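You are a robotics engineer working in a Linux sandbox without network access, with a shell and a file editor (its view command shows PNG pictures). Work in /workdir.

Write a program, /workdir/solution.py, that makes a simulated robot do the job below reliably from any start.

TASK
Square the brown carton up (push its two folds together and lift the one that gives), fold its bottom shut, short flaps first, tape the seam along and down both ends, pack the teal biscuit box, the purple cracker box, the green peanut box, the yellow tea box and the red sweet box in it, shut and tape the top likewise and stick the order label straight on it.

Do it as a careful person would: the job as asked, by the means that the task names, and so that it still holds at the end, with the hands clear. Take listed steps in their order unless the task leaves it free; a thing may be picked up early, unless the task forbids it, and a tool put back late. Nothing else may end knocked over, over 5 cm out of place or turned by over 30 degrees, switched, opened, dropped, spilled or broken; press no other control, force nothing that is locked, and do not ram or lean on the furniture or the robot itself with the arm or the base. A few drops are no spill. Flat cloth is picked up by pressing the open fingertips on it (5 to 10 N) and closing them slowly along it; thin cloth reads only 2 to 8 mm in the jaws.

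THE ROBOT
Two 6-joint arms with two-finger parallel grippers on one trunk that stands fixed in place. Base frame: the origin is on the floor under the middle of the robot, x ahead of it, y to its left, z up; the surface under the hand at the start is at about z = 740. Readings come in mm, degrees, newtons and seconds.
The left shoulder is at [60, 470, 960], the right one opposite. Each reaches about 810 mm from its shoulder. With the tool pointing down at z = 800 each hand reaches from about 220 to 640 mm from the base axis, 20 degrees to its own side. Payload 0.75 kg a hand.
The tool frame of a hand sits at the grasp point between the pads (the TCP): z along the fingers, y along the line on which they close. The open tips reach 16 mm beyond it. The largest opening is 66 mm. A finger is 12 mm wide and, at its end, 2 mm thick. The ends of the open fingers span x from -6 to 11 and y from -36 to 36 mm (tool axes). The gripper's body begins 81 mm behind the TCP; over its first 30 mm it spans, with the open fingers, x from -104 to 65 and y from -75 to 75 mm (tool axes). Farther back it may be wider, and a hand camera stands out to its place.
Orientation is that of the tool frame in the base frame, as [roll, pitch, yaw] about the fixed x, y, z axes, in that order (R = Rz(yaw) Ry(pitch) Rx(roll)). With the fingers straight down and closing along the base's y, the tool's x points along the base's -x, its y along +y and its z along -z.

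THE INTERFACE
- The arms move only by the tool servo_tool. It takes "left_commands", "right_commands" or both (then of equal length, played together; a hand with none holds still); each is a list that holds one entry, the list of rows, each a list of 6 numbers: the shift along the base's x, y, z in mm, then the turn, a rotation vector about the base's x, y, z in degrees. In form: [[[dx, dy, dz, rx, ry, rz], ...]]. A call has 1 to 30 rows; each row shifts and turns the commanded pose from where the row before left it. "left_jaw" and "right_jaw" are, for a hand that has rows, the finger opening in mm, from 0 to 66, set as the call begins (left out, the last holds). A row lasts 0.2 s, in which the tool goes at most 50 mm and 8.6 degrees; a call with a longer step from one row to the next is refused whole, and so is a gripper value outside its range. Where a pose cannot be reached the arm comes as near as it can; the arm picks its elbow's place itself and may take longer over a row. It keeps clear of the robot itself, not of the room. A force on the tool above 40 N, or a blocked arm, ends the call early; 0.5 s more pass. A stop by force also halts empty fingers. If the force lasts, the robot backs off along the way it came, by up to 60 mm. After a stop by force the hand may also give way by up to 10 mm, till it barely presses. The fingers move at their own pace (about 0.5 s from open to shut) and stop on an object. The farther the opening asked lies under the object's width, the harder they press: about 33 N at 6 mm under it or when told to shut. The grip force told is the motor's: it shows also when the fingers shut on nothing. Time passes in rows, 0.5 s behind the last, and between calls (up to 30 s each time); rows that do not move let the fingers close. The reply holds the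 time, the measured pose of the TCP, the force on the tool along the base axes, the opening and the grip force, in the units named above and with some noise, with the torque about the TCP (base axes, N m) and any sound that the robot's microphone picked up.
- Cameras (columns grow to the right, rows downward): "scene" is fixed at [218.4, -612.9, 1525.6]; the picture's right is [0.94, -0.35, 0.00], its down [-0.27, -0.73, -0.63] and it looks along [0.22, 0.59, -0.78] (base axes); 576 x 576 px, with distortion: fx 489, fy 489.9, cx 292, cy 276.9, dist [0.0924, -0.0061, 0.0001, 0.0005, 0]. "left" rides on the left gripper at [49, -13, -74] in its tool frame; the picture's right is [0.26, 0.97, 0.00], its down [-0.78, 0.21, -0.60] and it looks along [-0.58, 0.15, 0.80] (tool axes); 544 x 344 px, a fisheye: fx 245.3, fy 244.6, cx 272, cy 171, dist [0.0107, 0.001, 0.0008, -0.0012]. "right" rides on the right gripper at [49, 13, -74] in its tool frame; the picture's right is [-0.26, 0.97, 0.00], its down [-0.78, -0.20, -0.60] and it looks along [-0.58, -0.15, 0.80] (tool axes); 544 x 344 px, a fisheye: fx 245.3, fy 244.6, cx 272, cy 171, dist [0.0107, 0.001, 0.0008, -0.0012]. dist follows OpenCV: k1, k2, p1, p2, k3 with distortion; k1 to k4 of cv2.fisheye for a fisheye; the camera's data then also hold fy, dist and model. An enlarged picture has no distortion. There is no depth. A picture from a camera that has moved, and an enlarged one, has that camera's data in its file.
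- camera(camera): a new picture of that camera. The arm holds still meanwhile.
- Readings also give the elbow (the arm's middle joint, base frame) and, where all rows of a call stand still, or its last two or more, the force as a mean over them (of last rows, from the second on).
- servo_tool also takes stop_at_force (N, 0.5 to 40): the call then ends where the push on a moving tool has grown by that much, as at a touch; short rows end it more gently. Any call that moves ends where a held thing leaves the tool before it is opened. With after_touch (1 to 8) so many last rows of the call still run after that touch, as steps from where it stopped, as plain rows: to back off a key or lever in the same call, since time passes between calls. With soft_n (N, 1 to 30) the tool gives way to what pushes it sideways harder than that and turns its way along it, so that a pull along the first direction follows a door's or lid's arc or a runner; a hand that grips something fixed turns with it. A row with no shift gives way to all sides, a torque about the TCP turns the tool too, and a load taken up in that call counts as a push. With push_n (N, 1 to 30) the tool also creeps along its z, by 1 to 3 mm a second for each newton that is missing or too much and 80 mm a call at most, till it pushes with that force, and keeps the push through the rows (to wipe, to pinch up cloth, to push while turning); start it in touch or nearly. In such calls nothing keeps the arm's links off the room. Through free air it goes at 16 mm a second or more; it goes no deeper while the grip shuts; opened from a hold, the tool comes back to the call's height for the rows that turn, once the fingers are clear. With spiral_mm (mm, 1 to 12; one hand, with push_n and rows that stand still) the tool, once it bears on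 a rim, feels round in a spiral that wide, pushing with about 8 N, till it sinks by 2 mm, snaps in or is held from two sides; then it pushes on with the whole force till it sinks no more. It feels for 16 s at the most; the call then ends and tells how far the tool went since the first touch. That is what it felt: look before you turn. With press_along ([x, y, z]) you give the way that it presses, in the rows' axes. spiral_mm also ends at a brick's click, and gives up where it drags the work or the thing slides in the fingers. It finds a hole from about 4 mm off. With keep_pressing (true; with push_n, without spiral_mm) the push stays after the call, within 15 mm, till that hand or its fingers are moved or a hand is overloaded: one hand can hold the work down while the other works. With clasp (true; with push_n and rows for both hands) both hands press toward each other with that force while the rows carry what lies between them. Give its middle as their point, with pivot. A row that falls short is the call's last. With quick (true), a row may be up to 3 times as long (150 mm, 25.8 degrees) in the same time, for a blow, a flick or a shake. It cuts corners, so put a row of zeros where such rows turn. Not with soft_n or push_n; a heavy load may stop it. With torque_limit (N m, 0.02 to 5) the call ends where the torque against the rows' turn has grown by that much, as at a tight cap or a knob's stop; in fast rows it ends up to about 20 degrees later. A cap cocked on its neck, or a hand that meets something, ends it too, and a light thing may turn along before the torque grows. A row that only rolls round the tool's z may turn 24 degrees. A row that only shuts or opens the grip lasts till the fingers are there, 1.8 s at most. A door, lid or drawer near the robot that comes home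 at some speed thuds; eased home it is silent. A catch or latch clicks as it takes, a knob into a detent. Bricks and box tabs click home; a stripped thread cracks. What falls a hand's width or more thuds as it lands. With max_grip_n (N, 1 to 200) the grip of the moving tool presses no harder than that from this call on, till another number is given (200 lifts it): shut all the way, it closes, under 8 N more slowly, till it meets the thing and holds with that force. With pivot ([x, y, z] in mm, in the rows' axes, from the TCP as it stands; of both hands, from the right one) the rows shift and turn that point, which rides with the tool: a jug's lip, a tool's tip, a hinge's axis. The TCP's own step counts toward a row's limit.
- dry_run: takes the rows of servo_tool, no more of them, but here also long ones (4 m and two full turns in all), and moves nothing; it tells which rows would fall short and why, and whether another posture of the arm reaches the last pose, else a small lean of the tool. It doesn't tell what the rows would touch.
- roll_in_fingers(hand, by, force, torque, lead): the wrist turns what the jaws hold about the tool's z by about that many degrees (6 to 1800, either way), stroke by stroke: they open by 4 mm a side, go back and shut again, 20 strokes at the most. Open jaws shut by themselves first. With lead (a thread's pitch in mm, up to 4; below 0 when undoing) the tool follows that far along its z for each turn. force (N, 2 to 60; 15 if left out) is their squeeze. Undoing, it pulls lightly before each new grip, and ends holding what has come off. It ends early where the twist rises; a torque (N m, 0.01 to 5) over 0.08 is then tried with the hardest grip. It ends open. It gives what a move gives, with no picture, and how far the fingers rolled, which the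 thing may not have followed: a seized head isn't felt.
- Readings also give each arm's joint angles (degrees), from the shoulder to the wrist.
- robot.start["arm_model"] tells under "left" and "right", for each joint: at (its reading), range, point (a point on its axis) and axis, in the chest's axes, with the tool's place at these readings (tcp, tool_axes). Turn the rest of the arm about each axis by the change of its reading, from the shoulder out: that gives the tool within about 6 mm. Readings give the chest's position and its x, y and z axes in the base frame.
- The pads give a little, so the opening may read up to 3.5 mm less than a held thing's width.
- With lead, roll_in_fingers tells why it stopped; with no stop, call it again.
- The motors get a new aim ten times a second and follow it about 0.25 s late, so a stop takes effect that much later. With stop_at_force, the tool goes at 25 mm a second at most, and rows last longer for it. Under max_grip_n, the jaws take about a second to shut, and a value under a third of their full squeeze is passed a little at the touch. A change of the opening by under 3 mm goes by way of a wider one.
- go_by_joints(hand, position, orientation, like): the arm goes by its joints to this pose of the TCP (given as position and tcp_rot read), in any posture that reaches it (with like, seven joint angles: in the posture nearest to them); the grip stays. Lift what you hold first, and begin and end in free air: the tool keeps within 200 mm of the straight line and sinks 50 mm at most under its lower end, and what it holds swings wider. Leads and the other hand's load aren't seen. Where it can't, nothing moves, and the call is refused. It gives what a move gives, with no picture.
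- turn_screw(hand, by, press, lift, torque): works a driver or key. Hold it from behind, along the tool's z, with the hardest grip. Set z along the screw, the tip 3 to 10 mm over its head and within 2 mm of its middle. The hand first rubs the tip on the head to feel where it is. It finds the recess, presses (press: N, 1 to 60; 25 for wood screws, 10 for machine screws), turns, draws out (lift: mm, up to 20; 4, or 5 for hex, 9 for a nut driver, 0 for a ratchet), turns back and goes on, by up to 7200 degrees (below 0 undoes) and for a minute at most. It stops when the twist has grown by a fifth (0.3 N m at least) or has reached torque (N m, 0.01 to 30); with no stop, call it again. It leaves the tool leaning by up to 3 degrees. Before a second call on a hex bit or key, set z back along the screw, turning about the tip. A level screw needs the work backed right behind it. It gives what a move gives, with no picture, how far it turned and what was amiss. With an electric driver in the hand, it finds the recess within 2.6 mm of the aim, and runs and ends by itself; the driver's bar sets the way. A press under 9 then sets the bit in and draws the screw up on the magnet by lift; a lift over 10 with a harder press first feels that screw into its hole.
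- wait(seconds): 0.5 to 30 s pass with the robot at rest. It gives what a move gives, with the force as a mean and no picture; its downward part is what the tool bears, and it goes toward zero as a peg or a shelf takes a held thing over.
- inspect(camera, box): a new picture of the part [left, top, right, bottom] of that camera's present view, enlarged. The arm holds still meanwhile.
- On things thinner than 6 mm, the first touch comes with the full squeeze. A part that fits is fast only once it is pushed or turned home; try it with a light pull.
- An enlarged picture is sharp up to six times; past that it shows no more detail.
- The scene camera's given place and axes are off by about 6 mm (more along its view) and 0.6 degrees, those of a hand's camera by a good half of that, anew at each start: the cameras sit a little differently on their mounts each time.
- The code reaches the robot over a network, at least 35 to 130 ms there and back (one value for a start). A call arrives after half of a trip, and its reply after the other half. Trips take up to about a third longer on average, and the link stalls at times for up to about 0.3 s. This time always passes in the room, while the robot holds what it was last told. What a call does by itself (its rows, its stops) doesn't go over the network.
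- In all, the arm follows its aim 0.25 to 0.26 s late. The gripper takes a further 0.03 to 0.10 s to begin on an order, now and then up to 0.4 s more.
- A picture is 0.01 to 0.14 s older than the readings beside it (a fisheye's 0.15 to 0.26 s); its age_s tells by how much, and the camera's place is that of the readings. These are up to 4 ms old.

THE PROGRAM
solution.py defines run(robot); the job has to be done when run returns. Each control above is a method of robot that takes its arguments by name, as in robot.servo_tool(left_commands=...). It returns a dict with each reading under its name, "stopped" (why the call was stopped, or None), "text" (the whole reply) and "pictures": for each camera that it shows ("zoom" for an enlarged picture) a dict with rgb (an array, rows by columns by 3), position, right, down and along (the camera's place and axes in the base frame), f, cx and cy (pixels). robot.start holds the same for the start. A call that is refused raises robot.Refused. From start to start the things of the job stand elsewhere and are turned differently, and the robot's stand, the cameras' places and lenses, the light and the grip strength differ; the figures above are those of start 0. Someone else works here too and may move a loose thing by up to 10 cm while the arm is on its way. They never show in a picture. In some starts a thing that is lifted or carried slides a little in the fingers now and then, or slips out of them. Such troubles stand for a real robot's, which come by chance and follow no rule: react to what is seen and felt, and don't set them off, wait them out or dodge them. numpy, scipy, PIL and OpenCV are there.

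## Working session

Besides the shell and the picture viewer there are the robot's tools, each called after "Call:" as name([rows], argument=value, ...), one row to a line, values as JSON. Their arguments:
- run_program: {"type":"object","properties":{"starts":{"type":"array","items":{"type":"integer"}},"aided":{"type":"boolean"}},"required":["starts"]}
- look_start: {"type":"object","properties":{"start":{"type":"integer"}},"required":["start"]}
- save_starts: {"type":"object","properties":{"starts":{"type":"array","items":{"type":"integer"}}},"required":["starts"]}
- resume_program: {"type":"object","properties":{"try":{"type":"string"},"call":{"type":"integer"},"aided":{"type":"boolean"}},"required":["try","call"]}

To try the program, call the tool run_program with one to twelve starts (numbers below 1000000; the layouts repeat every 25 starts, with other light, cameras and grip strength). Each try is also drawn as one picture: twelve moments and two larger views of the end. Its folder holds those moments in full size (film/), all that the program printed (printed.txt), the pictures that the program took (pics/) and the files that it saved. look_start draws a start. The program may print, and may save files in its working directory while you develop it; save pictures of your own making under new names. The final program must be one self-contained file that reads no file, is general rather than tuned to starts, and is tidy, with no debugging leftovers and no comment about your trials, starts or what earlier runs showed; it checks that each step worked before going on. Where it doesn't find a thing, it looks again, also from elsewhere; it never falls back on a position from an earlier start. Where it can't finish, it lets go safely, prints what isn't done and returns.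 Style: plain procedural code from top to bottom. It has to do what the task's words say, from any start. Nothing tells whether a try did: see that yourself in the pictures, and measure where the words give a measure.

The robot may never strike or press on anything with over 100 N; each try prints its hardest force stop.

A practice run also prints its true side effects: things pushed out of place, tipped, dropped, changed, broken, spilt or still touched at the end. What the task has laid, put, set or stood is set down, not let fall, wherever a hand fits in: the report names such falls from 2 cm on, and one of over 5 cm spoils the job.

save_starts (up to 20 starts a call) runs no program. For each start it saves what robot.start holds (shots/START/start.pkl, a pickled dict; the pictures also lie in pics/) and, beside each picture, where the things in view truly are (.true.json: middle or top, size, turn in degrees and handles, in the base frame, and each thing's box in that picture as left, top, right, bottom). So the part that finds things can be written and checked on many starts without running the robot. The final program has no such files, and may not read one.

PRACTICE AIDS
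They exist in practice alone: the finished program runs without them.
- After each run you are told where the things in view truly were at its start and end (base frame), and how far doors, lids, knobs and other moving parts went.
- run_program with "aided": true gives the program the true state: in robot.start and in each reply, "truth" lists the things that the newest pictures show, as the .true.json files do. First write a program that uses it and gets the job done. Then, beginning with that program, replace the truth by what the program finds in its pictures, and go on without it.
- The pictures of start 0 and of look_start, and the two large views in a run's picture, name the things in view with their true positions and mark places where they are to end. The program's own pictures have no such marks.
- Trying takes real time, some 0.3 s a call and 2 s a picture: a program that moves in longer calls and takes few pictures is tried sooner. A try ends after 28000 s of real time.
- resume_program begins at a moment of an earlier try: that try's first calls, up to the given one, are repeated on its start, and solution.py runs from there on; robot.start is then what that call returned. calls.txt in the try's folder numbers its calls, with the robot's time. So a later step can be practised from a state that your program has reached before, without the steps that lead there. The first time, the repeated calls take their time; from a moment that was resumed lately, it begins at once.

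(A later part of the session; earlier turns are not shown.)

```bash
cd /workdir; cat src/70_tape.py src/75_flip.py src/85_label.py src/88_places.py src/90_run.py
```

```text
# ---------------------------------------------------------------- taping

HANDLE = vec(-37.3, -17.7, -16.4)
GUN_HELD = pose((-50, -17.7, -6), ry(-50) @ aim(0, 0, 180))  # lifted, it swings till its handle rests on the hand


@functools.cache
def gun_load():
    to_tool = inverse(GUN_HELD)
    return load_of(placed(to_tool, GUN), 5.5, apply(to_tool, (20, 0, 0)), apply(to_tool, ROLLER), seat=-1)


def gun_options(G, heights=(110, 45, 0)):
    """The fingers astride the front of the handle; a little askew where the wrist needs that."""
    options = []
    for pitch, lean, turn in itertools.product((33, 22), (0, -6, 6, -11, 11), (0, -5, 5)):
        grasp = tip(HANDLE, rz(turn) @ rx(lean) @ ry(-pitch) @ aim(0, 0, 180), vec(0, 0, 16))
        options.append(option([shifted(G @ grasp, UP * up) for up in heights], (33 - pitch) / 5 + abs(lean) / 2 + abs(turn) / 2, grasp=grasp))
    return options


def put_gun_back():
    above = approach("right", gun_options(S.gun_home, (115, 75)), 22, "the gun's place", least=-3)
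    T = S.gun_home @ above.grasp
    run_way("right", above.way[1])
    settle("right", within=4)
    run_way("right", shifted(T, UP * 45), speed=15)
    S.load["right"] = EMPTY
    run_way("right", [pressing(shifted(T, UP * 25), UP * 3), pressing(shifted(T, UP * 2), UP)], speed=6, hold=2)
    run_way("right", goal("right"), 50, hold=2)
    run_way("right", shifted(T, UP * 60), speed=15)
    note_gun(S.gun_home)


def gun_at(carton, u, above, lean):
    """The tool pose that has the roller's axis over the seam, this far above the top, with the gun leaning along it."""
    R = carton.pose[:3, :3] @ ry(-lean) @ np.column_stack([(0, 0, -1), (-1, 0, 0), (0, 1, 0)])
    return tip(apply(carton.pose, (u, 0, carton.legs + HEIGHT + above)), R, ROLLER) @ GUN_HELD


def fetch_gun():
    grasp = approach("right", gun_options(S.gun), 50, "the tape gun", ["gun"]).grasp
    T = find_gun() @ grasp
    run_way("right", shifted(T, UP * 40))
    settle("right")
    run_way("right", T, speed=12)
    run_way("right", T, 0, hold=6, max_grip_n=18)
    mark("gun gripped")
    run_way("right", [pressing(shifted(T, UP * 30), UP * 4), pressing(shifted(T, UP * 125), UP * 5.5)], speed=12)
    run_way("right", pressing(goal("right"), UP * 5.5), 0, hold=2, max_grip_n=200)
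    S.load["right"], S.force["right"] = gun_load(), np.zeros(3)
    del S.room["gun"]
    mark("gun lifted")


def taping_way(carton):
    """Up the right end, along the seam and down the left end, hopping over the edges: the stages of the gun's way."""
    wall = HALF_LONG + ROLLER_RADIUS
    stages = dict(start=[(-wall - 30, -25, 8), (-wall - 14, -47, 8)], first_end=[(-wall, -47, 8), (-wall, -7, 8)],
                  hop_up=[(-wall - 4, -3, 8), (-wall - 3, 21, 3), (-103, 21, 0)], first_half=[(-103, 12, 0), (-50, 12, 0)],
                  second_half=[(0, 12, 0), (98, 12, 0)],
                  hop_down=[(98, 22, 0), *((108, 22, lean) for lean in (-10, -22, -34, -46, -58)), (wall + 7, 16, -58), (wall + 7, -7, -58)],
                  last_end=[(wall, -7, -58), (wall, -42, -58)], cut=[(wall, -42, lean) for lean in (-49, -40, -32)],
                  away=[(wall + 40, -40, -32), (wall + 30, 50, -25), (40, 70, 0)])
    return SimpleNamespace(**{name: [gun_at(carton, *place) for place in places] for name, places in stages.items()})


def taping_options(carton):
    return [option([T for stage in vars(taping_way(carton)).values() for T in stage])]


def steadying_options(carton):
    """The left hand's closed fingertips on the far edge of the top, clear of the gun."""
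    return [option([on_top(carton, 60, -62, above, towards, tilt) for above in (45, 6, 0)], abs(towards - 130) / 3 + (tilt - 58) / 2)
            for towards in (120, 130, 140) for tilt in (58, 66)]


def tape_seam():
    carton = find_carton()
    way, (u, v) = taping_way(carton), carton.pose[:3, :2].T

    def roll(stage, force, speed):
        run_way("right", [pressing(T, force) for T in stage], speed=speed, turn=5, hold=1)

    approach("right", taping_options(carton), opening("right"), "the seam", ["carton", "left"], least=-5)
    run_way("right", way.start, speed=20)
    settle("right")
    run_way("right", way.first_end[0], speed=4)
    roll(way.first_end[:1], u * 9, 4)
    mark("touch")
    roll(way.first_end[1:], u * 9, 5)
    mark("first end")
    run_way("right", way.hop_up, speed=6)
    settle("right")
    roll(way.first_half[:1], -UP * 8, 4)
    roll(way.first_half[1:], -UP * 8, 8)
    mark("first half")
    run_way("left", [goal("left"), shifted(goal("left"), UP * 30)], speed=15)
    steady = approach("left", steadying_options(carton), 0, "the carton's top", ["carton", "right"]).way
    run_way("left", [steady[1], pressing(steady[2], -UP * 18)], speed=10)
    mark("steady")
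    roll(way.second_half, -UP * 8, 8)
    mark("second half")
    run_way("right", way.hop_down, speed=6)
    settle("right")
    roll(way.last_end[:1], -u * 10, 4)
    mark("touch")
    roll(way.last_end[1:], -u * 10, 5)
    mark("last end")
    roll(way.cut, -u * 8, 5)
    mark("cut")
    run_way("right", way.away[0], speed=8)
    run_way("right", way.away[1:], speed=20)
    mark("away")
    run_way("left", steady[::-1], speed=20)


# ---------------------------------------------------------------- turning the carton over

CLASP_HEIGHT, CLASP_LIFT, CLASP_FORCE = 112, 165, 8


def turning_over(start, end, sense):
    """The poses of the carton's frame, raised to the height at which it is clasped: up, round and down."""
    stages = [(0, CLASP_HEIGHT), *((t, CLASP_LIFT) for t in np.linspace(0, 1, 13)), (1, CLASP_LIFT - 15),
              (1, LEGS + HEIGHT - CLASP_HEIGHT)]
    poses = [stepped(start, difference(start, end) * t) @ pose(UP * height, rx(sense * 180 * t)) for t, height in stages]
    for C in poses[1:-2]:
        C[0, 3] += max(0, 350 - apply(C, (HALF_LONG, 0, 0))[0])
    return poses


def clasp_way(poses, side, turns):
    """A hand's way on the carton's left (1) or right (-1) end, from clear of the wall to clear of it again."""
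    way = [C @ tip(vec(side * HALF_LONG, 0, 0), R) for C, R in zip(poses, turns)]
    return [shifted(way[0], poses[0][:3, 0] * 18 * side + UP * 8), *way, shifted(way[-1], poses[-1][:3, 0] * 15 * side + UP * 10)]


def driver_options(start, end):
    """The left hand turns the carton with its spread fingertips, on which it rocks to keep off the table."""
    options = []
    for sense, roll, first, last in itertools.product((1, -1), (0, 180), (15, 30, 42), (20, 32, 45)):
        pitches = [first] + [0] * 13 + [-0.7 * last, -last]
        way = clasp_way(turning_over(start, end, sense), 1, [aim(180, 90 - pitch, roll) for pitch in pitches])
        options.append(option(way, (first + last) / 20))
    return options


def pivot_options(poses):
    """The carton turns on the right hand's closed fingertips."""
    options = []
    for oblique, tilt, roll in itertools.product((-45, -35, -20), (50, 60, 70), (-60, 0, 60, 120, 180)):
        R = aim(oblique, tilt, roll)
        if apply(tip(vec(0, 0, 0), R), surface(hand_blocks("right")))[:, 0].max() < -18:
            way = clasp_way(poses, -1, itertools.repeat(R))
            options.append(option(way, 25 * (1 - cos(oblique) * sin(tilt))))
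    return options


def clasp(left_way, right_way, poses):
    """Both hands press on the carton's ends while they go their ways."""
    left, right = ([pressing(T, sign * CLASP_FORCE * C[:3, 0]) for T, C in zip(way[1:], poses)]
                   for way, sign in ((left_way, -1), (right_way, 1)))
    settle(*ARMS)
    both([left_way[1], left[0]], [right_way[1], right[0]], speed=6, hold=2)
    mark("clasped")
    both(left[1:], right[1:], speed=11, turn=5, hold=2)
    mark("moved")
    both(left_way[-2:], right_way[-2:], speed=8)


def turn_over(place):
    start = find_carton().pose
    driver = approach("left", driver_options(start, place), 60, "the carton's left end", ["carton"], least=0)
    poses = turning_over(start, place, 0)
    clasp(driver.way, approach("right", pivot_options(poses), 0, "the carton's right end", ["carton"], least=0).way, poses)
    note_carton(standing(place, 0))


def sliding_options(carton, place):
    """The left hand's spread fingertips and the right hand's closed ones shove the carton along the table."""
    poses = [stepped(carton.pose, difference(carton.pose, place) * t) @ pose(UP * (70 + carton.legs / 2)) for t in np.linspace(0, 1, 6)]
    return poses, [option(clasp_way(poses, 1, itertools.repeat(aim(180, tilt))), abs(tilt - 50) / 5) for tilt in (35, 42, 50, 60)]


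def slide_carton(place):
    poses, options = sliding_options(S.carton, place)
    driver = approach("left", options, 60, "the carton's left end", ["carton"], least=0)
    pivot = approach("right", pivot_options(poses), 0, "the carton's right end", ["carton"], least=0)
    clasp(driver.way, pivot.way, poses)
    note_carton(standing(place, S.carton.legs, S.carton.flaps))


# ---------------------------------------------------------------- labelling

PINCH, LABEL_PITCH, LABEL_ASIDE = 13, 26, 34
FREE_LENGTH = LABEL[0] - PINCH


def pinch(T, along, above, roll):
    """The fingers close one above the other, pointing along the x of this frame."""
    return T @ tip(vec(along, 0, above), aim(0, 90 - LABEL_PITCH, roll))


def peeling_options(L):
    places = ((-45, 2), (0, 2), (-2, 18), (-18, 65), (-30, 110))
    return [option([pinch(L, PINCH - LABEL[0] / 2 + along, above, roll) for along, above in places], roll=roll) for roll in (90, -90)]


def label_place(carton):
    return carton.pose @ pose((0, LABEL_ASIDE, HEIGHT))


def laying_options(carton, roll):
    """The label's hanging end touches first; the fingers then swing down round that end."""
    arc = [(LABEL[0] / 2 - math.sqrt((FREE_LENGTH - 1.5) ** 2 - min(above, 64) ** 2), above) for above in (110, 72, 64, 48, 32, 20, 12)]
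    return [option([pinch(label_place(carton), *place, roll) for place in arc + [(-70, 14), (-90, 60)]])]


def dab(carton, along, above, tilt):
    return label_place(carton) @ tip(vec(along, 0, above), aim(180, tilt))


def dabbing_options(carton):
    places = ((0, 70), (0, 0), (48, 0), (-48, 0))
    return [option([dab(carton, *place, tilt) for place in places], abs(tilt - 42) / 4, tilt=tilt) for tilt in (34, 42, 50, 58)]


def fetch_label():
    roll = approach("right", peeling_options(S.label), 24, "the label", ["feeder"]).roll
    before, at, *away = next(o.way for o in peeling_options(find_label()) if o.roll == roll)
    run_way("right", before)
    settle("right")
    run_way("right", at, speed=10)
    settle("right")
    run_way("right", at, 0, hold=3)
    mark("pinched")
    run_way("right", away, speed=8)
    hanging = block(inverse(at) @ shifted(S.label, vec(0, 0, -30)), (100, 76, 64))
    S.load["right"] = load_of([hanging], 0, np.zeros(3))
    mark("peeled")
    return roll


def stick_label(roll):
    carton = find_carton()
    _, ready, *arc, out, away = approach("right", laying_options(carton, roll), 0, "the carton's top", ["carton"], least=-5).way
    run_way("right", ready)
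    settle("right")
    mark("ready")
    run_way("right", arc, speed=5, hold=2)
    S.load["right"] = EMPTY
    mark("laid")
    tilt = approach("left", dabbing_options(carton), 44, "the label", ["carton", "right"]).tilt

    def press(along):
        run_way("left", [dab(carton, along, 10, tilt), pressing(dab(carton, along, 0, tilt), -UP * 10)], speed=10, hold=2)

    press(0)
    mark("held")
    run_way("right", shifted(arc[-1], UP * 4), 8, hold=2)
    run_way("right", out, speed=5)
    mark("out")
    run_way("right", away)
    park("right")
    for before, along in itertools.pairwise((0, -17, -34, -50, 17, 34, 50)):
        run_way("left", dab(carton, before, 12, tilt), speed=15)
        press(along)
    run_way("left", dab(carton, 50, 70, tilt))
    mark("dabbed")


# ---------------------------------------------------------------- where the carton should stand

CLOSING_TURNS, SQUARE_TURNS = (130, 136, 142, 148), (80, 90, 100)


def task(arm, options, jaw, ignore=("carton",), load=EMPTY):
    best = choose(arm, options, jaw, [*ignore, *ARMS], load, least=0)
    return best.score if best else -math.inf


def rating(carton, tasks):
    """The score of the hardest of the tasks if the carton stood so."""
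    noted, S.room["carton"], worst = S.room["carton"], carton_blocks(carton), math.inf
    for score in tasks(carton):
        worst = min(worst, score)
        if worst == -math.inf:
            break
    S.room["carton"] = noted
    return worst


def taping_tasks(carton):
    yield task("right", taping_options(carton), 22, ("carton", "gun"), gun_load())
    yield task("left", steadying_options(carton), 0)
    yield task("left", holding_options(carton), 62)
    yield task("right", gun_options(S.gun_home), 50, ("gun", "table"))


def closing_tasks(carton):
    """Folding the flaps turns the carton a little and draws it towards the robot."""
    yield from taping_tasks(carton)
    for side in (NEAR, FAR):
        yield task("right", long_flap_options(carton, side), 36)
    for side in (LEFT_END, RIGHT_END):
        yield task("right", short_flap_options(carton, side), 66)
    for turn in (-4, 4):
        yield max(min(taping_tasks(standing(carton.pose @ pose((0, 15, 0), rz(turn)), carton.legs))), 5)


def packing_tasks(carton):
    """Better the more boxes can be packed from where they lie, and if the carton can be closed on the spot."""
    packers = packers_of(carton)
    direct = packers and [name for name in BOXES if name in S.room and packer_for(name, S.boxes[name], packers, 10)]
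    yield 10 * len(direct) + 10 * len(packers) + 0.6 * max(0, rating(carton, closing_tasks)) if packers else -math.inf


def labelling_tasks(carton):
    yield task("left", dabbing_options(carton), 44)
    yield max(min(task("right", laying_options(carton, peeling.roll), 0), task("right", [peeling], 24, ("feeder",)))
              for peeling in peeling_options(S.label))


def best_place(start, turns, shape, tasks, can_bring, preferred=None):
    """The best place for the tasks among those that the carton, with these legs and flaps, can be brought to."""
    rated = []
    for x, y, turn in itertools.product((375, 395, 415, 435), range(-270, 131, 20), turns):
        carton = standing(on_table(x, y, turn), *shape)
        room = free_round("carton", carton_blocks(carton))
        if room > 15 and y < S.leftmost - 60:
            bonus = min(room, 45) / 4 - norm((carton.pose - start)[:3, 3]) / 70 - abs(x - 410) / 12
            rated.append((rating(carton, tasks) + bonus, carton.pose))
    ranked = (place for score, place in sorted(rated, key=lambda entry: -entry[0]) if score > -math.inf and can_bring(place))
    best = next(ranked, None)
    if best is None:
        raise Trouble("there is no good place for the carton")
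    return next(filter(preferred, itertools.islice(itertools.chain([best], ranked), 25)), best) if preferred else best


def can_clasp(poses, drivers, low=60, wide=HALF_WIDE):
    """Whether the hands can take the carton through these poses, in which it reaches this low and this wide."""
    swept = [b for C in poses[1:] for b in placed(C, [between((-HALF_LONG, -wide, -low), (HALF_LONG, wide, 0))])]
    return free_round("carton", swept) > 0 and task("left", drivers, 60) > 0 and task("right", pivot_options(poses), 0) > -8


def standing_place(tube):
    return best_place(tube.pose, CLOSING_TURNS, (LEGS,), closing_tasks, lambda place: task("right", standing_options(tube, place), 50) > 0)


def can_turn_over(carton, place):
    return can_clasp(turning_over(carton.pose, place, 0)[:-2], driver_options(carton.pose, place), 125, 105)


def can_slide(carton, place):
    return norm(difference(carton.pose, place)) > 15 and can_clasp(*sliding_options(carton, place))


def boxes_within_reach(place):
    """Whether the hands get at all boxes, one after the other, if the open carton stands there."""
    noted, S.room = S.room, {**S.room, "carton": carton_blocks(standing(place, 0))}
    while name := next((name for name in BOXES if name in S.room and within_reach(name)), None):
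        del S.room[name]
    left_over, S.room = BOXES.keys() & S.room.keys(), noted
    return not left_over


def packing_place(carton, can_bring):
    return best_place(carton.pose, CLOSING_TURNS + SQUARE_TURNS, (0,), packing_tasks, functools.partial(can_bring, carton), boxes_within_reach)


def make_room_for(tasks, turns):
    """Shoves the carton to a better place, unless the tasks can be done where it stands."""
    carton = find_carton()
    if rating(carton, tasks) < 4:
        park(*ARMS)
        slide_carton(best_place(carton.pose, turns, (carton.legs, carton.flaps), tasks, functools.partial(can_slide, carton)))
        park(*ARMS)


# ---------------------------------------------------------------- the job

def erect():
    S.fold_height = 1.2
    for _ in range(12):
        if find_tube().angle > 72:
            break
        try:
            better = squaring_place(S.tube) if S.tube.angle < 15 else S.tube
            if better is S.tube:
                square_up()
            elif better:
                drag_tube(better)
            else:
                clear_left_fold()
        except Trouble as trouble:
            print("trying again:", trouble)
            withdraw(*ARMS)
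    stand_up(standing_place(S.tube))
    park("right")


def close_and_tape():
    make_room_for(closing_tasks, CLOSING_TURNS)
    for side in (RIGHT_END, LEFT_END) * 3:
        if find_carton().flaps[side] < 80:
            fold_short_flap(side)
    make_room_for(taping_tasks, CLOSING_TURNS)
    fold_long_flap(NEAR)
    fold_long_flap(FAR)
    hold_flaps()
    fetch_gun()
    tape_seam()
    put_gun_back()
    park(*ARMS)


def pack():
    turn_over(packing_place(find_carton(), can_turn_over))
    park(*ARMS)
    find_carton()
    for _ in BOXES:
        pack_box()
    park(*ARMS)


def label():
    make_room_for(labelling_tasks, SQUARE_TURNS + (110, 120))
    stick_label(fetch_label())
    park(*ARMS)


def run(robot):
    take_over(robot)
    choose_parking(vec(*robot.start["pictures"]["scene"]["position"]), -70)
    both(*S.parking.values())
    S.scene = look("scene")
    find_everything()
    erect()
    close_and_tape()
    pack()
    close_and_tape()
    label()
```

```bash
cd /workdir; cat src/80_pack.py; cat dev/stubs.py dev/tail.py exp/full.py dev/sol.py tools/build.py
```

```text
# ---------------------------------------------------------------- packing

GRIP_DEPTH, GRIP_INSET, PACK_TILT = 10, 15, 26


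def box_grasp(name, turn, along, tilt, roll=0, depth=GRIP_DEPTH):
    """The tool pose in a box's frame."""
    return pose(R=rz(turn)) @ tip(vec(along, 0, S.sizes[name][2] / 2 - depth), aim(0, tilt, roll))


def from_above(T, cost=0.0, **more):
    return option([shifted(T, UP * 55 - T[:3, 2] * 15), T], cost, **more)


def packing_grasps(name, T):
    grasps = [(box_grasp(name, turn, S.sizes[name][0] / 2 - GRIP_INSET, tilt), tilt) for turn in (0, 180) for tilt in (14, 20, 26)]
    return [from_above(T @ grasp, (tilt - 14) / 3, grasp=grasp) for grasp, tilt in grasps]


def jaw_for(name):
    return min(66, S.sizes[name][1] + 20)


def holds_box(arm, name):
    return -5 < opening(arm) - S.sizes[name][1] < 3


def has_moved(before, now):
    return norm(difference(before, now) / (12, 12, 4, 6, 6, 6)) > 1


def pick_box(arm, name, options):
    """Grips the box in the best of these ways and lifts it. Tells whether the hand has it."""
    expected = S.boxes[name]
    best = approach(arm, options, jaw_for(name), f"the {name} box", [name])
    rise = best.way[0][:3, 3] - best.way[1][:3, 3]
    found = find_box(name)
    if has_moved(expected, found):
        return False
    T = found @ best.grasp
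    run_way(arm, [shifted(T, rise), shifted(T, UP * 20)])
    settle(arm)
    run_way(arm, T, speed=10)
    if (where(arm) - T)[2, 3] < 5:
        settle(arm)
        run_way(arm, goal(arm), 0, hold=3)
    mark("gripped")
    if holds_box(arm, name):
        S.grasp, to_tool = best.grasp, inverse(best.grasp)
        S.load[arm] = load_of([block(to_tool, S.sizes[name])], 1, to_tool[:3, 3])
        run_way(arm, shifted(T, rise), speed=18)
        mark("lifted")
    if holds_box(arm, name):
        del S.room[name]
        return True
    S.load[arm] = EMPTY
    run_way(arm, goal(arm), 66, hold=2)
    run_way(arm, shifted(T, rise), speed=18)
    return False


def put_box(arm, name, places):
    best = approach(arm, places, opening(arm), f"a place for the {name} box", least=-2)
    T = best.way[1]
    run_way(arm, shifted(T, UP * 12))
    settle(arm)
    run_way(arm, shifted(T, -UP), speed=8, hold=1)
    run_way(arm, goal(arm), jaw_for(name), hold=2)
    S.load[arm] = EMPTY
    run_way(arm, best.way[0], speed=20)
    note_box(name, T @ inverse(S.grasp))


def packer_for(name, T, packers, least):
    """The arm that can grip a box lying so in the way that packing needs, if there is one."""
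    ranked = [(best.score, arm) for arm in packers if (best := choose(arm, packing_grasps(name, T), jaw_for(name), [name, *ARMS], least=5))]
    return max(ranked)[1] if ranked and max(ranked)[0] > least else None


def handy_places(name, carrier, packers):
    """Places on the table from which the box can be packed, the likeliest first."""
    places = []
    for arm, x, y, swing in itertools.product(packers, range(345, 630, 35), range(-330, 340, 35), (0, -25, 25)):
        reach = [norm((x, y) - SHOULDER[a][:2]) for a in (arm, carrier)]
        T = on_table(x, y, heading((x, y) - SHOULDER[arm][:2]) + swing, S.sizes[name][2] / 2)
        if max(reach) < 690 and y < S.leftmost and (room := free_round(name, [block(T, S.sizes[name])])) > 20:
            places.append((sum(max(0, r - 540) for r in reach) + abs(swing) - 2 * min(room, 50), T))
    return (T for _, T in sorted(places, key=lambda place: place[0]) if packer_for(name, T, packers, 16))


def any_grasps(name, T):
    grasps = [(box_grasp(name, turn, along * S.sizes[name][0], tilt, roll, 14), tilt / 15 + abs(along) * 4)
              for turn in (0, 180) for along in (0, -0.3) for tilt in (0, 18, 34, 48) for roll in (0, 180)]
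    return [from_above(T @ grasp, cost, grasp=grasp) for grasp, cost in grasps]


def carry_nearer(name, packers):
    """Carries the box to a handy place, if a hand can grip it where it lies."""
    ranked = [(best.score, arm, best) for arm in ARMS for grasp in any_grasps(name, S.boxes[name])
              if (best := choose(arm, [grasp], jaw_for(name), [name, *ARMS], least=5))]
    places = {arm: list(itertools.islice(handy_places(name, arm, packers), 14)) for arm in {entry[1] for entry in ranked}}
    for _, arm, grasp in sorted(ranked, key=lambda entry: -entry[0]):
        ends = [from_above(T @ pose(R=rz(turn)) @ grasp.grasp, k / 2) for k, T in enumerate(places[arm]) for turn in (0, 180)]
        end = choose(arm, ends, jaw_for(name), [name, *ARMS], least=8)
        if end:
            park(ARMS[arm == "left"])
            if pick_box(arm, name, [option(grasp.way, grasp=grasp.grasp)]):
                put_box(arm, name, [option(end.way)])
            return True
    return False


def nearer_arm(name):
    return min(ARMS, key=lambda arm: norm(S.boxes[name][:3, 3] - SHOULDER[arm]))


def pulling_options(name):
    """The spread fingertips pull the box by its top towards the nearer shoulder. Pressed near its far edge, it does not roll."""
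    T, size, shoulder = S.boxes[name], S.sizes[name], SHOULDER[nearer_arm(name)]
    home, options = heading(shoulder - T[:3, 3]), []
    side = -90 * np.sign((shoulder - T[:3, 3]) @ T[:3, 1])
    for way_off, distance, twist in itertools.product((0, -25, 25, -50, 50, -75, 75), (45, 75, 110), (0, -25, 25, -50, 50)):
        step = np.r_[rz(home + way_off)[:, 0] * distance, 0, 0, twist]
        end = stepped(T, step)
        room = free_round(name, [block(stepped(T, step * t), size) for t in (0.25, 0.5, 0.75, 1)])
        awkward = norm((end[:3, 3] - shoulder)[:2]) - 90 * abs(cos(turn_of(end) - home))
        for beyond, tilt in itertools.product((size[1] / 2 - 5, 8, -6), (35, 45, 55)) if room > 6 else ():
            press = tip(vec(0, beyond * sin(side), size[2] / 2), aim(side, tilt))
            way = [shifted(T @ press, UP * 35), T @ press, end @ press, shifted(end @ press, UP * 45)]
            cost = max(awkward - 560, 0) / 4 - min(room, 25) / 2 + abs(twist) / 12 - beyond
            options.append(option(way, cost, press=press, step=step))
    return options


def best_pull(name):
    """The best way to pull a box that lies far out, if there is one."""
    arm = nearer_arm(name)
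    if norm((S.boxes[name][:3, 3] - SHOULDER[arm])[:2]) > 540:
        return choose(arm, pulling_options(name), min(S.sizes[name][0] - 30, 60), [name, *ARMS])


def within_reach(name):
    """Whether a hand can grip the box or pull it nearer."""
    return any(choose(arm, any_grasps(name, S.boxes[name]), jaw_for(name), [name, *ARMS], least=5) for arm in ARMS) or best_pull(name)


def pull_nearer(name):
    """Pulls the box nearer, if a hand can do that."""
    arm, best = nearer_arm(name), best_pull(name)
    if not best:
        return False
    park(ARMS[arm == "left"])
    expected = S.boxes[name]
    travel(arm, best.first, min(S.sizes[name][0] - 30, 60))
    T = find_box(name)
    if has_moved(expected, T):
        return True
    run_way(arm, shifted(T @ best.press, UP * 12))
    settle(arm)
    end = stepped(T, best.step)
    run_way(arm, [T @ best.press, pressing(T @ best.press, -UP * 6)], speed=6, hold=1)
    mark("pressed")
    run_way(arm, pressing(end @ best.press, -UP * 6), speed=10, turn=4, hold=1)
    mark("dragged")
    run_way(arm, [end @ best.press, shifted(end @ best.press, UP * 45)], speed=15)
    note_box(name, end)
    find_box(name)
    return True


def take_box():
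    """Picks up the next box, after moving boxes or the carton where that is needed. Returns the box's name and the arm."""
    names = [name for name in BOXES if name not in S.packed]
    for _ in range(14):
        packers = packers_of(S.carton)
        for group in (names[:-1], names[-1:]) if packers else ():
            name, arm = next(((name, arm) for name in group if (arm := packer_for(name, S.boxes[name], packers, 10))), (None, None))
            if name:
                park(ARMS[arm == "left"])
                if pick_box(arm, name, packing_grasps(name, S.boxes[name])):
                    return name, arm
                break
            if any(carry_nearer(name, packers) for name in group) or any(map(pull_nearer, group)):
                break
        else:
            park(*ARMS)
            slide_carton(packing_place(S.carton, can_slide))
            park(*ARMS)
            find_carton()
    raise Trouble("no further box could be picked up")


def in_carton(carton, u, z):
    """The hand leans across the carton, so that its two cameras pass the long flaps."""
    return carton.pose @ tip(vec(u, -44, z), ry(-u / 5) @ aim(-90, PACK_TILT))


def packers_of(carton):
    way = [in_carton(carton, *place) for place in ((0, 262), (-37, 102), (-37, 57), (37, 57), (37, 102))]
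    return [arm for arm in ARMS if choose(arm, [option(way)], 50, ["carton", *ARMS], least=0)]


def slot(widths):
    """For the last of the boxes with these widths: where along the carton it is lowered, how far it pushes and where it stays.

    The hand fits only into the middle, so each box is lowered there and pushes the one before it aside. The fifth goes on top.
    """
    first, second, third = (widths + [0, 0])[:3]
    right, left = max(-37, first + second / 2 - 108.5), min(37, 108.5 - second - third / 2)
    gaps = [(right - second / 2 + face) / 2 for face in (34 - second / 2, left - 1 - third / 2)]
    return ((-30,) * 3, (29, right, 34), (gaps[0], left, left - 1), (gaps[1],) * 3, (0,) * 3)[len(widths) - 1]


def pack_box():
    name, arm = take_box()
    carton = find_carton()
    lowered, pushed, stays = slot([S.sizes[box][1] for box in S.packed + [name]])
    floor = 8 + (max(S.sizes[box][2] for box in S.packed[2:]) if len(S.packed) == 4 else 0)
    height = max(57, floor + 2 - apply(in_carton(standing(np.eye(4), 0), 0, 0), S.load[arm].points)[:, 2].min())
    way = [in_carton(carton, u, z) for u, z in ((0, 262), (lowered, height + 45), (lowered, height))]
    approach(arm, [option(way)], opening(arm), "the carton", ["carton"], least=-2)
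    settle(arm, within=4)
    run_way(arm, way[1], speed=20)
    settle(arm)
    mark("in")
    run_way(arm, way[2], speed=8)
    mark("down")
    if pushed != lowered:
        run_way(arm, in_carton(carton, pushed, height), speed=8, hold=1)
        mark("pushed")
        run_way(arm, in_carton(carton, stays, height), speed=12)
    run_way(arm, goal(arm), opening(arm) + 12, hold=2)
    S.load[arm] = EMPTY
    S.packed.append(name)
    mark("released")
    run_way(arm, [in_carton(carton, stays, height + 45), in_carton(carton, 0, 235)], speed=25)


# ======== truth stubs
def mark(tag):
    if MOCK[0]: return
    W = S.carton.pose if 'carton' in vars(S) else np.eye(4)
    show(tag, [a for a in ARMS if not parked(a)], W)
    if MARK: MARK[0](tag)
MARK = []
def refresh():
    if not MOCK[0]: call('inspect', camera='scene', box=[0, 0, 576, 576]) if False else None
def true_carton():
    K = carton_truth(); W = work(K); legs = LEGS if K[2, 0] < 0 else 0; end = 'bottom' if legs else 'top'; c = standing(W, legs)
    for k, v in TRUTH.items():
        if end + ' flap' in k:
            p = apply(inverse(W), v['pivot']); c.flaps[(LEFT_END if p[0] > 0 else RIGHT_END) if abs(p[0]) > abs(p[1]) else (NEAR if p[1] > 0 else FAR)] = v['now']
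    return c
def find_carton():
    if MOCK[0]: return S.carton
    kshow(); return note_carton(true_carton())
def true_box(name):
    t = next((v for k, v in TRUTH.items() if k.startswith(name) and k.endswith('box')), None)
    return t and pose(t['centre'], rz(t['yaw']))
def find_box(name):
    T = None if MOCK[0] else true_box(name)
    return S.boxes[name] if T is None else note_box(name, T)
def bshow():
    if MOCK[0]: return
    W = true_carton().pose
    print('   boxes', ' '.join(f"{k.split()[0]} {apply(inverse(W), v['centre']).round().astype(int)} y{wrap(v['yaw'] - turn_of(W) - 90, 180):.0f} t{v['tilt']}" for k, v in TRUTH.items() if k.endswith('box') and norm(apply(inverse(W), v['centre'])[:2]) < 130))
def stub_room(start):
    T = {}
    for f in glob.glob(f'/workdir/shots/{start % 25}/pics/*.true.json'):
        j = __import__('json').load(open(f)); T.update({t['name']: t for t in (j if isinstance(j, list) else j['things'])})
    S.room, S.boxes = furniture(), {}
    for k, t in T.items():
        if k.endswith('box'): note_box(k.split()[0], pose(t['centre'], rz(t['yaw'])))
    t = T['order label']; note_label(pose(t['centre'], rz(t['yaw'] + 90)))
    return T
def mock_width(arm):
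    p = apply(goal(arm), FINGERTIP)
    for name, blocks in S.room.items():
        if (name in BOXES or name == 'gun') and distances(p[None], stacked(blocks)).min() < -3: return 22 if name == 'gun' else BOXES[name][1] - 2
    return 0
def find_gun():
    t = None if MOCK[0] else TRUTH.get('red tape gun')
    return S.gun if t is None else note_gun(pose(t['centre'], rz(t['yaw'])))
def why(arm, options, jaw, ignore=(), load=EMPTY, n=8):
    other = ARMS[arm == 'left']; room = {**S.room, other: arm_blocks(other, S.q[other], opening(other))}; out = []
    for k, o in enumerate(options):
        best = None
        for q in solutions(arm, o.way[0]):
            path = follow(arm, q, o.way)
            if path and (best is None or ease(path) > ease(best)): best = path
        if best is None:
            out.append((-99, f'{k}: no path; reachable ' + ''.join('y' if solutions(arm, T) else 'n' for T in o.way))); continue
        P = np.array(best); c = {name: min(clearance(arm, q, stacked(b), jaw, load) for q in best) for name, b in room.items() if name not in ignore}
        out.append((ease(best), f"{k}: ease {ease(best):.0f} q {P.min(0).round().astype(int)}..{P.max(0).round().astype(int)} " + ' '.join(f'{a} {b:.0f}' for a, b in c.items() if b < 16)))
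    for e, t in sorted(out, key=lambda x: -x[0])[:n]: print('   ', t)
_approach = approach
def approach(arm, options, jaw, what, ignore=(), least=3):
    try: return _approach(arm, options, jaw, what, ignore, least)
    except Trouble as e:
        if 'cannot get at' in str(e): why(arm, options, jaw, ignore, S.load[arm])
        raise
def find_label():
    t = None if MOCK[0] else TRUTH.get('order label')
    return S.label if t is None else note_label(pose(t['centre'], rz(t['yaw'] + 90)))
def lshow():
    t = None if MOCK[0] else TRUTH.get('order label')
    if t: print('     label', apply(inverse(S.carton.pose), t['centre']), 'yaw', round(wrap(t['yaw'] + 90 - turn_of(S.carton.pose))), t['tilt'], t['foot_top_z'])
def true_tube():
    walls = {k: v for k, v in TRUTH.items() if k.endswith('wall')}; k, b = next(iter(walls.items())); ax = vec(*b['axis']); yaw = heading(ax if ax[0] > 0 else -ax)
    angle = 180 - b['now'] if k == 'back wall' else b['now']
    if 'brown carton' in TRUTH: return SimpleNamespace(pose=on_table(*TRUTH['brown carton']['centre'][:2], TRUTH['brown carton']['yaw'] + 90), angle=angle)
    y = {'back wall': -150 * cos(angle), 'left wall': 110 - 75 * cos(angle) + 1.75 * sin(angle), 'right wall': -110 - 75 * cos(angle) - 1.75 * sin(angle)}[k]
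    return SimpleNamespace(pose=on_table(*b['centre'][:2], yaw) @ pose((0, -y, 0)), angle=angle)
def find_tube():
    return S.tube if MOCK[0] else note_tube(true_tube())
def layout_room(n):
    d = pickle.load(open('/workdir/dev/layouts.pkl', 'rb'))[n % 25]
    S.room, S.boxes, S.sizes, S.packed = furniture(), {}, dict(BOXES), []
    for k, T in d['boxes'].items(): note_box(k, T)
    note_label(d['L']); S.gun_home = note_gun(d['G']); note_neighbours(d['G']); note_tube(SimpleNamespace(pose=d['F'], angle=2))
    S.leftmost = max(T[1, 3] for T in S.boxes.values()) + 10
    return d
def idle(n):
    S.offset, S.mount, S.trim, S.slack = ({arm: np.zeros(6) for arm in ARMS} for _ in range(4)); S.scene_error = np.zeros(6)
    S.load = dict.fromkeys(ARMS, EMPTY); S.q = {a: PARK.copy() for a in ARMS}; S.parking = dict(S.q); S.reading = {a + '_gripper_width': 66 for a in ARMS}
    return layout_room(n)


# ======== dev tail
import atexit, pickle, glob, copy, sys
np.set_printoptions(precision=1, suppress=True, linewidth=200)
LOG = []
TRUTH = {}
MOCK = [False]
_call = call
def snapshot(): return {k: v if k in ('scene', 'load') and not isinstance(v, dict) else dict(v) if k in ('room', 'load') else copy.deepcopy(v) for k, v in vars(S).items() if k not in ('robot', 'views', 'bundle')}
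def note(r):
    if 'truth' in r:
        TRUTH.clear(); TRUTH.update({t['name'].replace('brown carton ', ''): t for t in r['truth']})
def call(name, **kw):
    r = _call(name, **kw); note(r); LOG.append((name, kw, r, snapshot()))
    if r.get('stopped'): print(f'  [{len(LOG)}] STOP', r['stopped'])
    return r
def save_log():
    if not MOCK[0] and hasattr(S, 'robot'): pickle.dump((FIRST[0] or S.robot.start, LOG), open('log2.pkl', 'wb'))
FIRST = [None]
atexit.register(save_log)
def resume(robot, run, n):
    st, log = pickle.load(open(logfile(run), 'rb'))
    FIRST[0] = st; LOG[:] = log[:n]; vars(S).update(copy.deepcopy(log[n - 1][3])); S.robot = robot
    for e in LOG: note(e[2])
    vars(S).setdefault('load', dict.fromkeys(ARMS, EMPTY))
    if log[n - 1][2].get('stopped'):
        for a in ARMS:
            if a + '_commands' in log[n - 1][1]: restart_from_reading(a)
    if MOCK[0]: robot.sync(S, LOG)
def show(tag='', arms=ARMS, W=np.eye(4)):
    if MOCK[0]: return
    o = f"[{len(LOG)}] {tag}"
    for a in arms:
        T = where(a); Wi = inverse(W); p = apply(Wi, apply(T, FINGERTIP)); g = apply(Wi, apply(goal(a), FINGERTIP))
        o += f" |{a[0].upper()} {p.round().astype(int)} e{(p - g).round().astype(int)} r{norm(difference(goal(a), T)[3:]):.0f} F{(Wi[:3, :3] @ felt(a)).round().astype(int)} w{opening(a):.0f}"
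    for l in S.reading['text'].split('\n'):
        if not l.startswith(('time_s', 'left_', 'right_', 'chest', 'left joints', 'right joints', 'stops so far', 'stopped')) and l.strip(): o += ' >>' + l[:160]
    print(o)

def logfile(run, name='log2.pkl'): return (glob.glob(f'/workdir/runs/{run}/{name}') or sorted(glob.glob(f'/workdir/runs/{run}*/{name}')))[0]
def resume_old(robot, run, n):
    st, log = pickle.load(open(logfile(run, 'log.pkl'), 'rb'))
    vars(S).update(pickle.load(open(logfile('044_start2'), 'rb'))[1][-1][3]); S.robot = robot; FIRST[0] = st
    for name, kw, r, cmd in log[:n]:
        note(r)
        if 'left_position' in r: S.reading = r
    for a in ARMS: restart_from_reading(a)
    S.command = {a: log[n - 1][3][a].copy() for a in ARMS}
    LOG[:] = [(name, kw, r, snapshot()) for name, kw, r, cmd in log[:n]]
    if MOCK[0]: robot.sync(S, LOG)
KP = {'brown carton': (0, 0, -76.75), 'back wall': (0, 0, 76.75), 'left wall': (0, 111.75, 0), 'right wall': (0, -111.75, 0)}
for _e, _s in (('bottom', -1), ('top', 1)):
    KP.update({f'front {_e} flap': (_s * 55.5, 0, -76.75), f'back {_e} flap': (_s * 55.5, 0, 76.75), f'left {_e} flap': (_s * 51.5, 111.75, 0), f'right {_e} flap': (_s * 51.5, -111.75, 0)})
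def carton_truth():
    """x: towards the top end, y: towards the left wall, z: towards the back wall"""
    a = np.array([KP[k] for k in TRUTH if k in KP], float); b = np.array([v['pivot'] if 'flap' in k else v['centre'] for k, v in TRUTH.items() if k in KP], float)
    R = Rotation.align_vectors(b - b.mean(0), a - a.mean(0))[0].as_matrix()
    return pose(b.mean(0) - R @ a.mean(0), R)
def work(K):
    u = K[:3, 1] * vec(1, 1, 0); u = unit(u if u[1] > 0 else -u)
    return pose(vec(K[0, 3], K[1, 3], 740), rz(heading(u)))
def kshow():
    K = carton_truth()
    if not MOCK[0]:
        print(f'  K{len(LOG)}', K[:3, 3].round(), 'up', round(-K[2, 0], 2), 'h', round(heading(K[:3, 1])), ' '.join(f"{''.join(w[0] for w in k.split()) if 'wall' in k else k.split()[0][:2]+k.split()[1][0].upper()}={v['now']:.0f}" for k, v in sorted(TRUTH.items()) if 'now' in v and ('wall' in k and k[0] == 'b' or 'flap' in k and abs(v['now']) > 2.5)))
    return K
SCENE = []
def zoom(p, size=400):
    if not SCENE:
        st = FIRST[0] or S.robot.start; SCENE.append(as_view('scene', st['pictures']['scene']))
    v = SCENE[0]; v.pose = stepped(v.given, S.scene_error)
    uv = project(v, p); h = min(size / 2 * v.focal[0] / norm(np.asarray(p) - v.pose[:3, 3]), 287)
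    u, w = np.clip(uv, h, 576 - h)
    return as_view('scene', call('inspect', camera='scene', box=[int(u - h), int(w - h), int(u + h), int(w + h)])['pictures']['zoom'])
_spell = spell_out
def spell_out(starts, paths, speed, turn):
    rows = _spell(starts, paths, speed, turn)
    for a in rows if MOCK[0] and 'room' in vars(S) and not QUIET[0] else ():
        o = ''; other = ARMS[a == 'left']
        for name, blocks in {**S.room, **({} if other in rows else {other: arm_blocks(other, S.q[other], opening(other))})}.items():
            st = stacked(blocks); c = min(clearance(a, r[0], st, opening(a), S.load[a]) for r in rows[a])
            if c < 8 and not (name == 'carton' and c > -1.9 and c < 8 and any(norm(r[1]) for r in rows[a])): o += f' {name} {c:.0f}'
        if o: print(f'   call {len(LOG) + 1} {a}:{o}')
    return rows
QUIET = [False]
def gun_truth():
    t = TRUTH['red tape gun']; c = vec(*t['centre']); v = c - vec(*t['handles'][0]); y = where('right')[:3, 1] * np.sign(GUN_HELD[1, 1])
    x = unit(v - y * (v @ y))
    return pose(c, np.column_stack([x, y, np.cross(x, y)]))
def gshow():
    if MOCK[0] or 'red tape gun' not in TRUTH: return S.grasp
    G = inverse(gun_truth()) @ where('right'); print('  tool in gun', G[:3, 3], 'beta', round(heading((-G[2, 2], G[0, 2]))), {k: v for k, v in TRUTH['red tape gun'].items() if k in ('yaw', 'tilt')}); return G
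import traceback, time
ALL = {}
OUT = open(f'/tmp/mm{sys.argv[1]}' if 'G' in globals() or __import__('os').getcwd() == '/tmp' else 'marks.txt', 'w')
_print = print
def print(*a, **k): _print(*a, **k, file=OUT, flush=True)
_note = note
def note(r):
    _note(r); ALL.update(TRUTH)
def which_start():
    D = pickle.load(open('/workdir/dev/layouts.pkl', 'rb'))
    if MOCK[0]: return int(sys.argv[1]) % 25
    return min(D, key=lambda n: sum(norm(D[n]['boxes'][k.split()[0]][:3, 3] - t['centre']) for k, t in ALL.items() if k.endswith('box')))
def find_everything():
    n = which_start(); layout_room(n); S.layout = n
    if MOCK[0]: return
    views = survey(S.label[1, 3] + 145); b = calibrate(views)
    _print('layout', n, 'inliers', np.bincount(b.view[b.errors < 1.2]))
    print(*S.offset.values(), *S.mount.values(), S.scene_error)
    S.scene = look('scene')
    for k in BOXES: find_box(k)
    find_label(); S.gun_home = find_gun(); note_neighbours(S.gun)
_find_box, _find_gun, _find_label, _find_tube, _find_carton = find_box, find_gun, find_label, find_tube, find_carton
def tagged(tag):
    if not MOCK[0]: LOG[-1][3]['tag'] = tag
def find_box(name):
    if not MOCK[0]: views_of(S.boxes[name][:3, 3], 260); tagged(name)
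    return _find_box(name)
def find_gun():
    if not MOCK[0]: views_of(S.gun[:3, 3], 400); tagged('gun')
    return _find_gun()
def find_label():
    if not MOCK[0]: views_of(S.label[:3, 3], 240); tagged('label')
    return _find_label()
def find_tube():
    if not MOCK[0]: views_of(apply(S.tube.pose, (0, -60, 40)), 540); tagged('tube')
    t = _find_tube(); print('tube', t.pose[:2, 3], round(turn_of(t.pose)), t.angle); return t
def find_carton():
    if not MOCK[0]: views_of(apply(S.carton.pose, (0, 0, S.carton.legs + 80)), 440); tagged('carton')
    return _find_carton()
def cb(tag):
    if any(k.endswith('wall') for k in TRUTH) and 'carton' not in vars(S): t = true_tube(); print('     wall', round(t.angle), t.pose[:2, 3], round(turn_of(t.pose)))
    if tag in ('released',): bshow()
MARK.append(cb)
def logged(name):
    f = globals()[name]
    def g(*a, **k):
        print(f'== {name} {[x for x in a if isinstance(x, (str, int))]} call {len(LOG)} t {S.reading["time_s"]}')
        STAGE[0] = name
        r = f(*a, **k)
        if name.endswith('place'): print('   ->', r[:2, 3], round(turn_of(r)))
        return r
    globals()[name] = g
STAGE, GIVE = [''], [0]
_lfo = left_fold_options
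def left_fold_options(tube, give, middle): GIVE[0] = give; return _lfo(tube, give, middle)
for name in ('square_up clear_left_fold drag_tube stand_up best_place fold_short_flap fold_long_flap hold_flaps fetch_gun tape_seam put_gun_back turn_over slide_carton '
             'pack_box pick_box put_box pull_nearer fetch_label stick_label').split(): logged(name)
_touch_down, _finger_distance = touch_down, finger_distance
def touch_down(t): return dict.fromkeys(t, 0) if MOCK[0] else _touch_down(t)
FD = [400]
def finger_distance():
    FD[0] -= 3
    return FD[0] if MOCK[0] else _finger_distance()
def guarded(f, *a):
    try: f(*a); _print('done', S.reading['time_s'], 'cpu', round(time.process_time()))
    except Exception as e:
        traceback.print_exc(file=OUT); _print('FAILED in', STAGE[0], 'call', len(LOG), 't', S.reading['time_s'], repr(e))
    if not MOCK[0]: close_up(apply(S.carton.pose if 'carton' in vars(S) else S.tube.pose, (0, 0, 90)), 480)
_run = run
def run(robot):
    if not MOCK[0]: note(robot.start)
    guarded(_run, robot)
"""from sol import * : the program's functions for offline work"""
import glob as _g
for _f in sorted(_g.glob('/workdir/src/*.py'))+['/workdir/dev/tail.py','/workdir/dev/stubs.py']: exec(compile(open(_f).read(),_f,'exec'))
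MOCK[0]=True
from PIL import Image
import json,time
def put(ims,cols=1,name='/workdir/view/m.png',scale=1):
    h=max(i.shape[0] for i in ims);w=max(i.shape[1] for i in ims);R=(len(ims)+cols-1)//cols
    M=np.zeros((h*R,w*cols,3),np.uint8)
    for k,i in enumerate(ims):
        if i.ndim==2: i=np.dstack([i]*3)
        M[k//cols*h:k//cols*h+i.shape[0],k%cols*w:k%cols*w+i.shape[1]]=i
    if scale!=1: M=cv2.resize(M,None,fx=scale,fy=scale,interpolation=cv2.INTER_AREA)
    Image.fromarray(M).save(name)
def getlog(run): return pickle.load(open(logfile(run),'rb'))
def logviews(log,final=None):
    """views of all pictures in a log; final = state whose calibration to use"""
    V=[]
    for n,(name,kw,r,st) in enumerate(log):
        if name in('camera','inspect'):
            vars(S).update(copy.deepcopy(st))
            if final: vars(S).update({k:copy.deepcopy(final[k]) for k in('offset','mount','scene_error')})
            v=as_view(kw['camera'],r['pictures'][kw['camera'] if name=='camera' else 'zoom']);v.n=n+1;v.truth=r.get('truth');v.state=st;V.append(v)
    return V
"""build.py [exp file]: solution.py = src/* (+ dev tail + experiment)"""
import sys,glob
src=''.join(open(f).read() for f in sorted(glob.glob('/workdir/src/*.py')))
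if len(sys.argv)>1: src+=open('/workdir/dev/tail.py').read()+open('/workdir/dev/stubs.py').read()+'\n\n'+open(sys.argv[1]).read()
open('/workdir/solution.py','w').write(src)
```

```bash
cd /workdir; cat tools/mockall.sh; for n in $(seq 0 24); do [ -s /tmp/mk$n ] && echo "== $n: $(tail -n 1 /tmp/mk$n 2>/dev/null | cut -c1-160)"; done; ps aux | grep mock2 | grep -v grep | wc -l; ls runs | tail -n 30 | tr '\n' ' '; ls -la runs/077_start24 runs/067*; df -h /workdir | tail -n 1; free -g
```

```text
#!/bin/bash
# mockall.sh n n n : mock runs in the background on a copy of solution.py
cp /workdir/solution.py /tmp/sol_mock.py; rm -f /tmp/mk*
echo "$@" | tr ' ' '\n' | SOL=/tmp/sol_mock.py OMP_NUM_THREADS=1 OPENBLAS_NUM_THREADS=1 nice -n 19 xargs -P 2 -I{} sh -c 'timeout 1500 python3 /workdir/tools/mock2.py {} > /tmp/mk{} 2>&1'
7
054_start3 055_start2 056_start2 057_start2 058_start2 059_start2 060_start2 061_start2 062_start2 063_start2 064_start2 065_start2 066_start2 067_start1 067_start2 067_start24 067_start6 068_start1 069_start2 070_start2 071_start2 072_start2 073_start2 074_start2 075_start2 076_start2 077_start1 077_start2 077_start24 077_start6 runs/067_start1:
total 93104
drwxr-xr-x  4 agent agent     4096 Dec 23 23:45 .
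drwxr-xr-x 88 agent agent     4096 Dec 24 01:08 ..
-rw-r--r--  1 agent agent     1054 Jan  1  1970 calls.txt
drwxr-xr-x  2 agent agent     4096 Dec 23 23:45 film
-rw-r--r--  1 agent agent  1124331 Jan  1  1970 film.png
-rw-r--r--  1 agent agent 94085448 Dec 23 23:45 log2.pkl
-rw-r--r--  1 agent agent     2513 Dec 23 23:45 marks.txt
drwxr-xr-x  2 agent agent     4096 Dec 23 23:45 pics
-rw-r--r--  1 agent agent      271 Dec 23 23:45 printed.txt
-rw-r--r--  1 agent agent    90250 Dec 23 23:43 solution.py

runs/067_start2:
total 76608
drwxr-xr-x  4 agent agent     4096 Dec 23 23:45 .
drwxr-xr-x 88 agent agent     4096 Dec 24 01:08 ..
-rw-r--r--  1 agent agent      772 Jan  1  1970 calls.txt
drwxr-xr-x  2 agent agent     4096 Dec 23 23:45 film
-rw-r--r--  1 agent agent  1044147 Jan  1  1970 film.png
-rw-r--r--  1 agent agent 77278110 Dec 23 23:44 log2.pkl
-rw-r--r--  1 agent agent      981 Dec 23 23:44 marks.txt
drwxr-xr-x  2 agent agent     4096 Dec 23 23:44 pics
-rw-r--r--  1 agent agent      127 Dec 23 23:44 printed.txt
-rw-r--r--  1 agent agent    90250 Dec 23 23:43 solution.py

runs/067_start24:
total 74752
drwxr-xr-x  4 agent agent     4096 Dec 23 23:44 .
drwxr-xr-x 88 agent agent     4096 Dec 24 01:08 ..
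-rw-r--r--  1 agent agent      755 Jan  1  1970 calls.txt
drwxr-xr-x  2 agent agent     4096 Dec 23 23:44 film
-rw-r--r--  1 agent agent  1030256 Jan  1  1970 film.png
-rw-r--r--  1 agent agent 75385281 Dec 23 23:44 log2.pkl
-rw-r--r--  1 agent agent      981 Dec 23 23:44 marks.txt
drwxr-xr-x  2 agent agent     4096 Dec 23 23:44 pics
-rw-r--r--  1 agent agent      113 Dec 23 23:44 printed.txt
-rw-r--r--  1 agent agent    90250 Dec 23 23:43 solution.py

runs/067_start6:
total 89472
drwxr-xr-x  4 agent agent     4096 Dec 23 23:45 .
drwxr-xr-x 88 agent agent     4096 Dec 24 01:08 ..
-rw-r--r--  1 agent agent      958 Jan  1  1970 calls.txt
drwxr-xr-x  2 agent agent     4096 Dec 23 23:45 film
-rw-r--r--  1 agent agent  1103677 Jan  1  1970 film.png
-rw-r--r--  1 agent agent 90390035 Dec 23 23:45 log2.pkl
-rw-r--r--  1 agent agent     1562 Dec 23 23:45 marks.txt
drwxr-xr-x  2 agent agent     4096 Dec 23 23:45 pics
-rw-r--r--  1 agent agent      308 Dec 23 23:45 printed.txt
-rw-r--r--  1 agent agent    90250 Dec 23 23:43 solution.py

runs/077_start24:
total 350172
drwxr-xr-x  4 agent agent      4096 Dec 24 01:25 .
drwxr-xr-x 88 agent agent      4096 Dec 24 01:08 ..
-rw-r--r--  1 agent agent      4807 Jan  1  1970 calls.txt
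drwxr-xr-x  2 agent agent      4096 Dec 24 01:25 film
-rw-r--r--  1 agent agent   1129680 Jan  1  1970 film.png
-rw-r--r--  1 agent agent 357300093 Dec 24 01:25 log2.pkl
-rw-r--r--  1 agent agent      8740 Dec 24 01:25 marks.txt
drwxr-xr-x  2 agent agent      4096 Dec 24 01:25 pics
-rw-r--r--  1 agent agent       152 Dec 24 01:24 printed.txt
-rw-r--r--  1 agent agent     97193 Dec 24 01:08 solution.py
/dev/vda        252G  5.8G   76G   8% /
               total        used        free      shared  buff/cache   available
Mem:               3           0           3           0           0           3
Swap:              0           0           0
```

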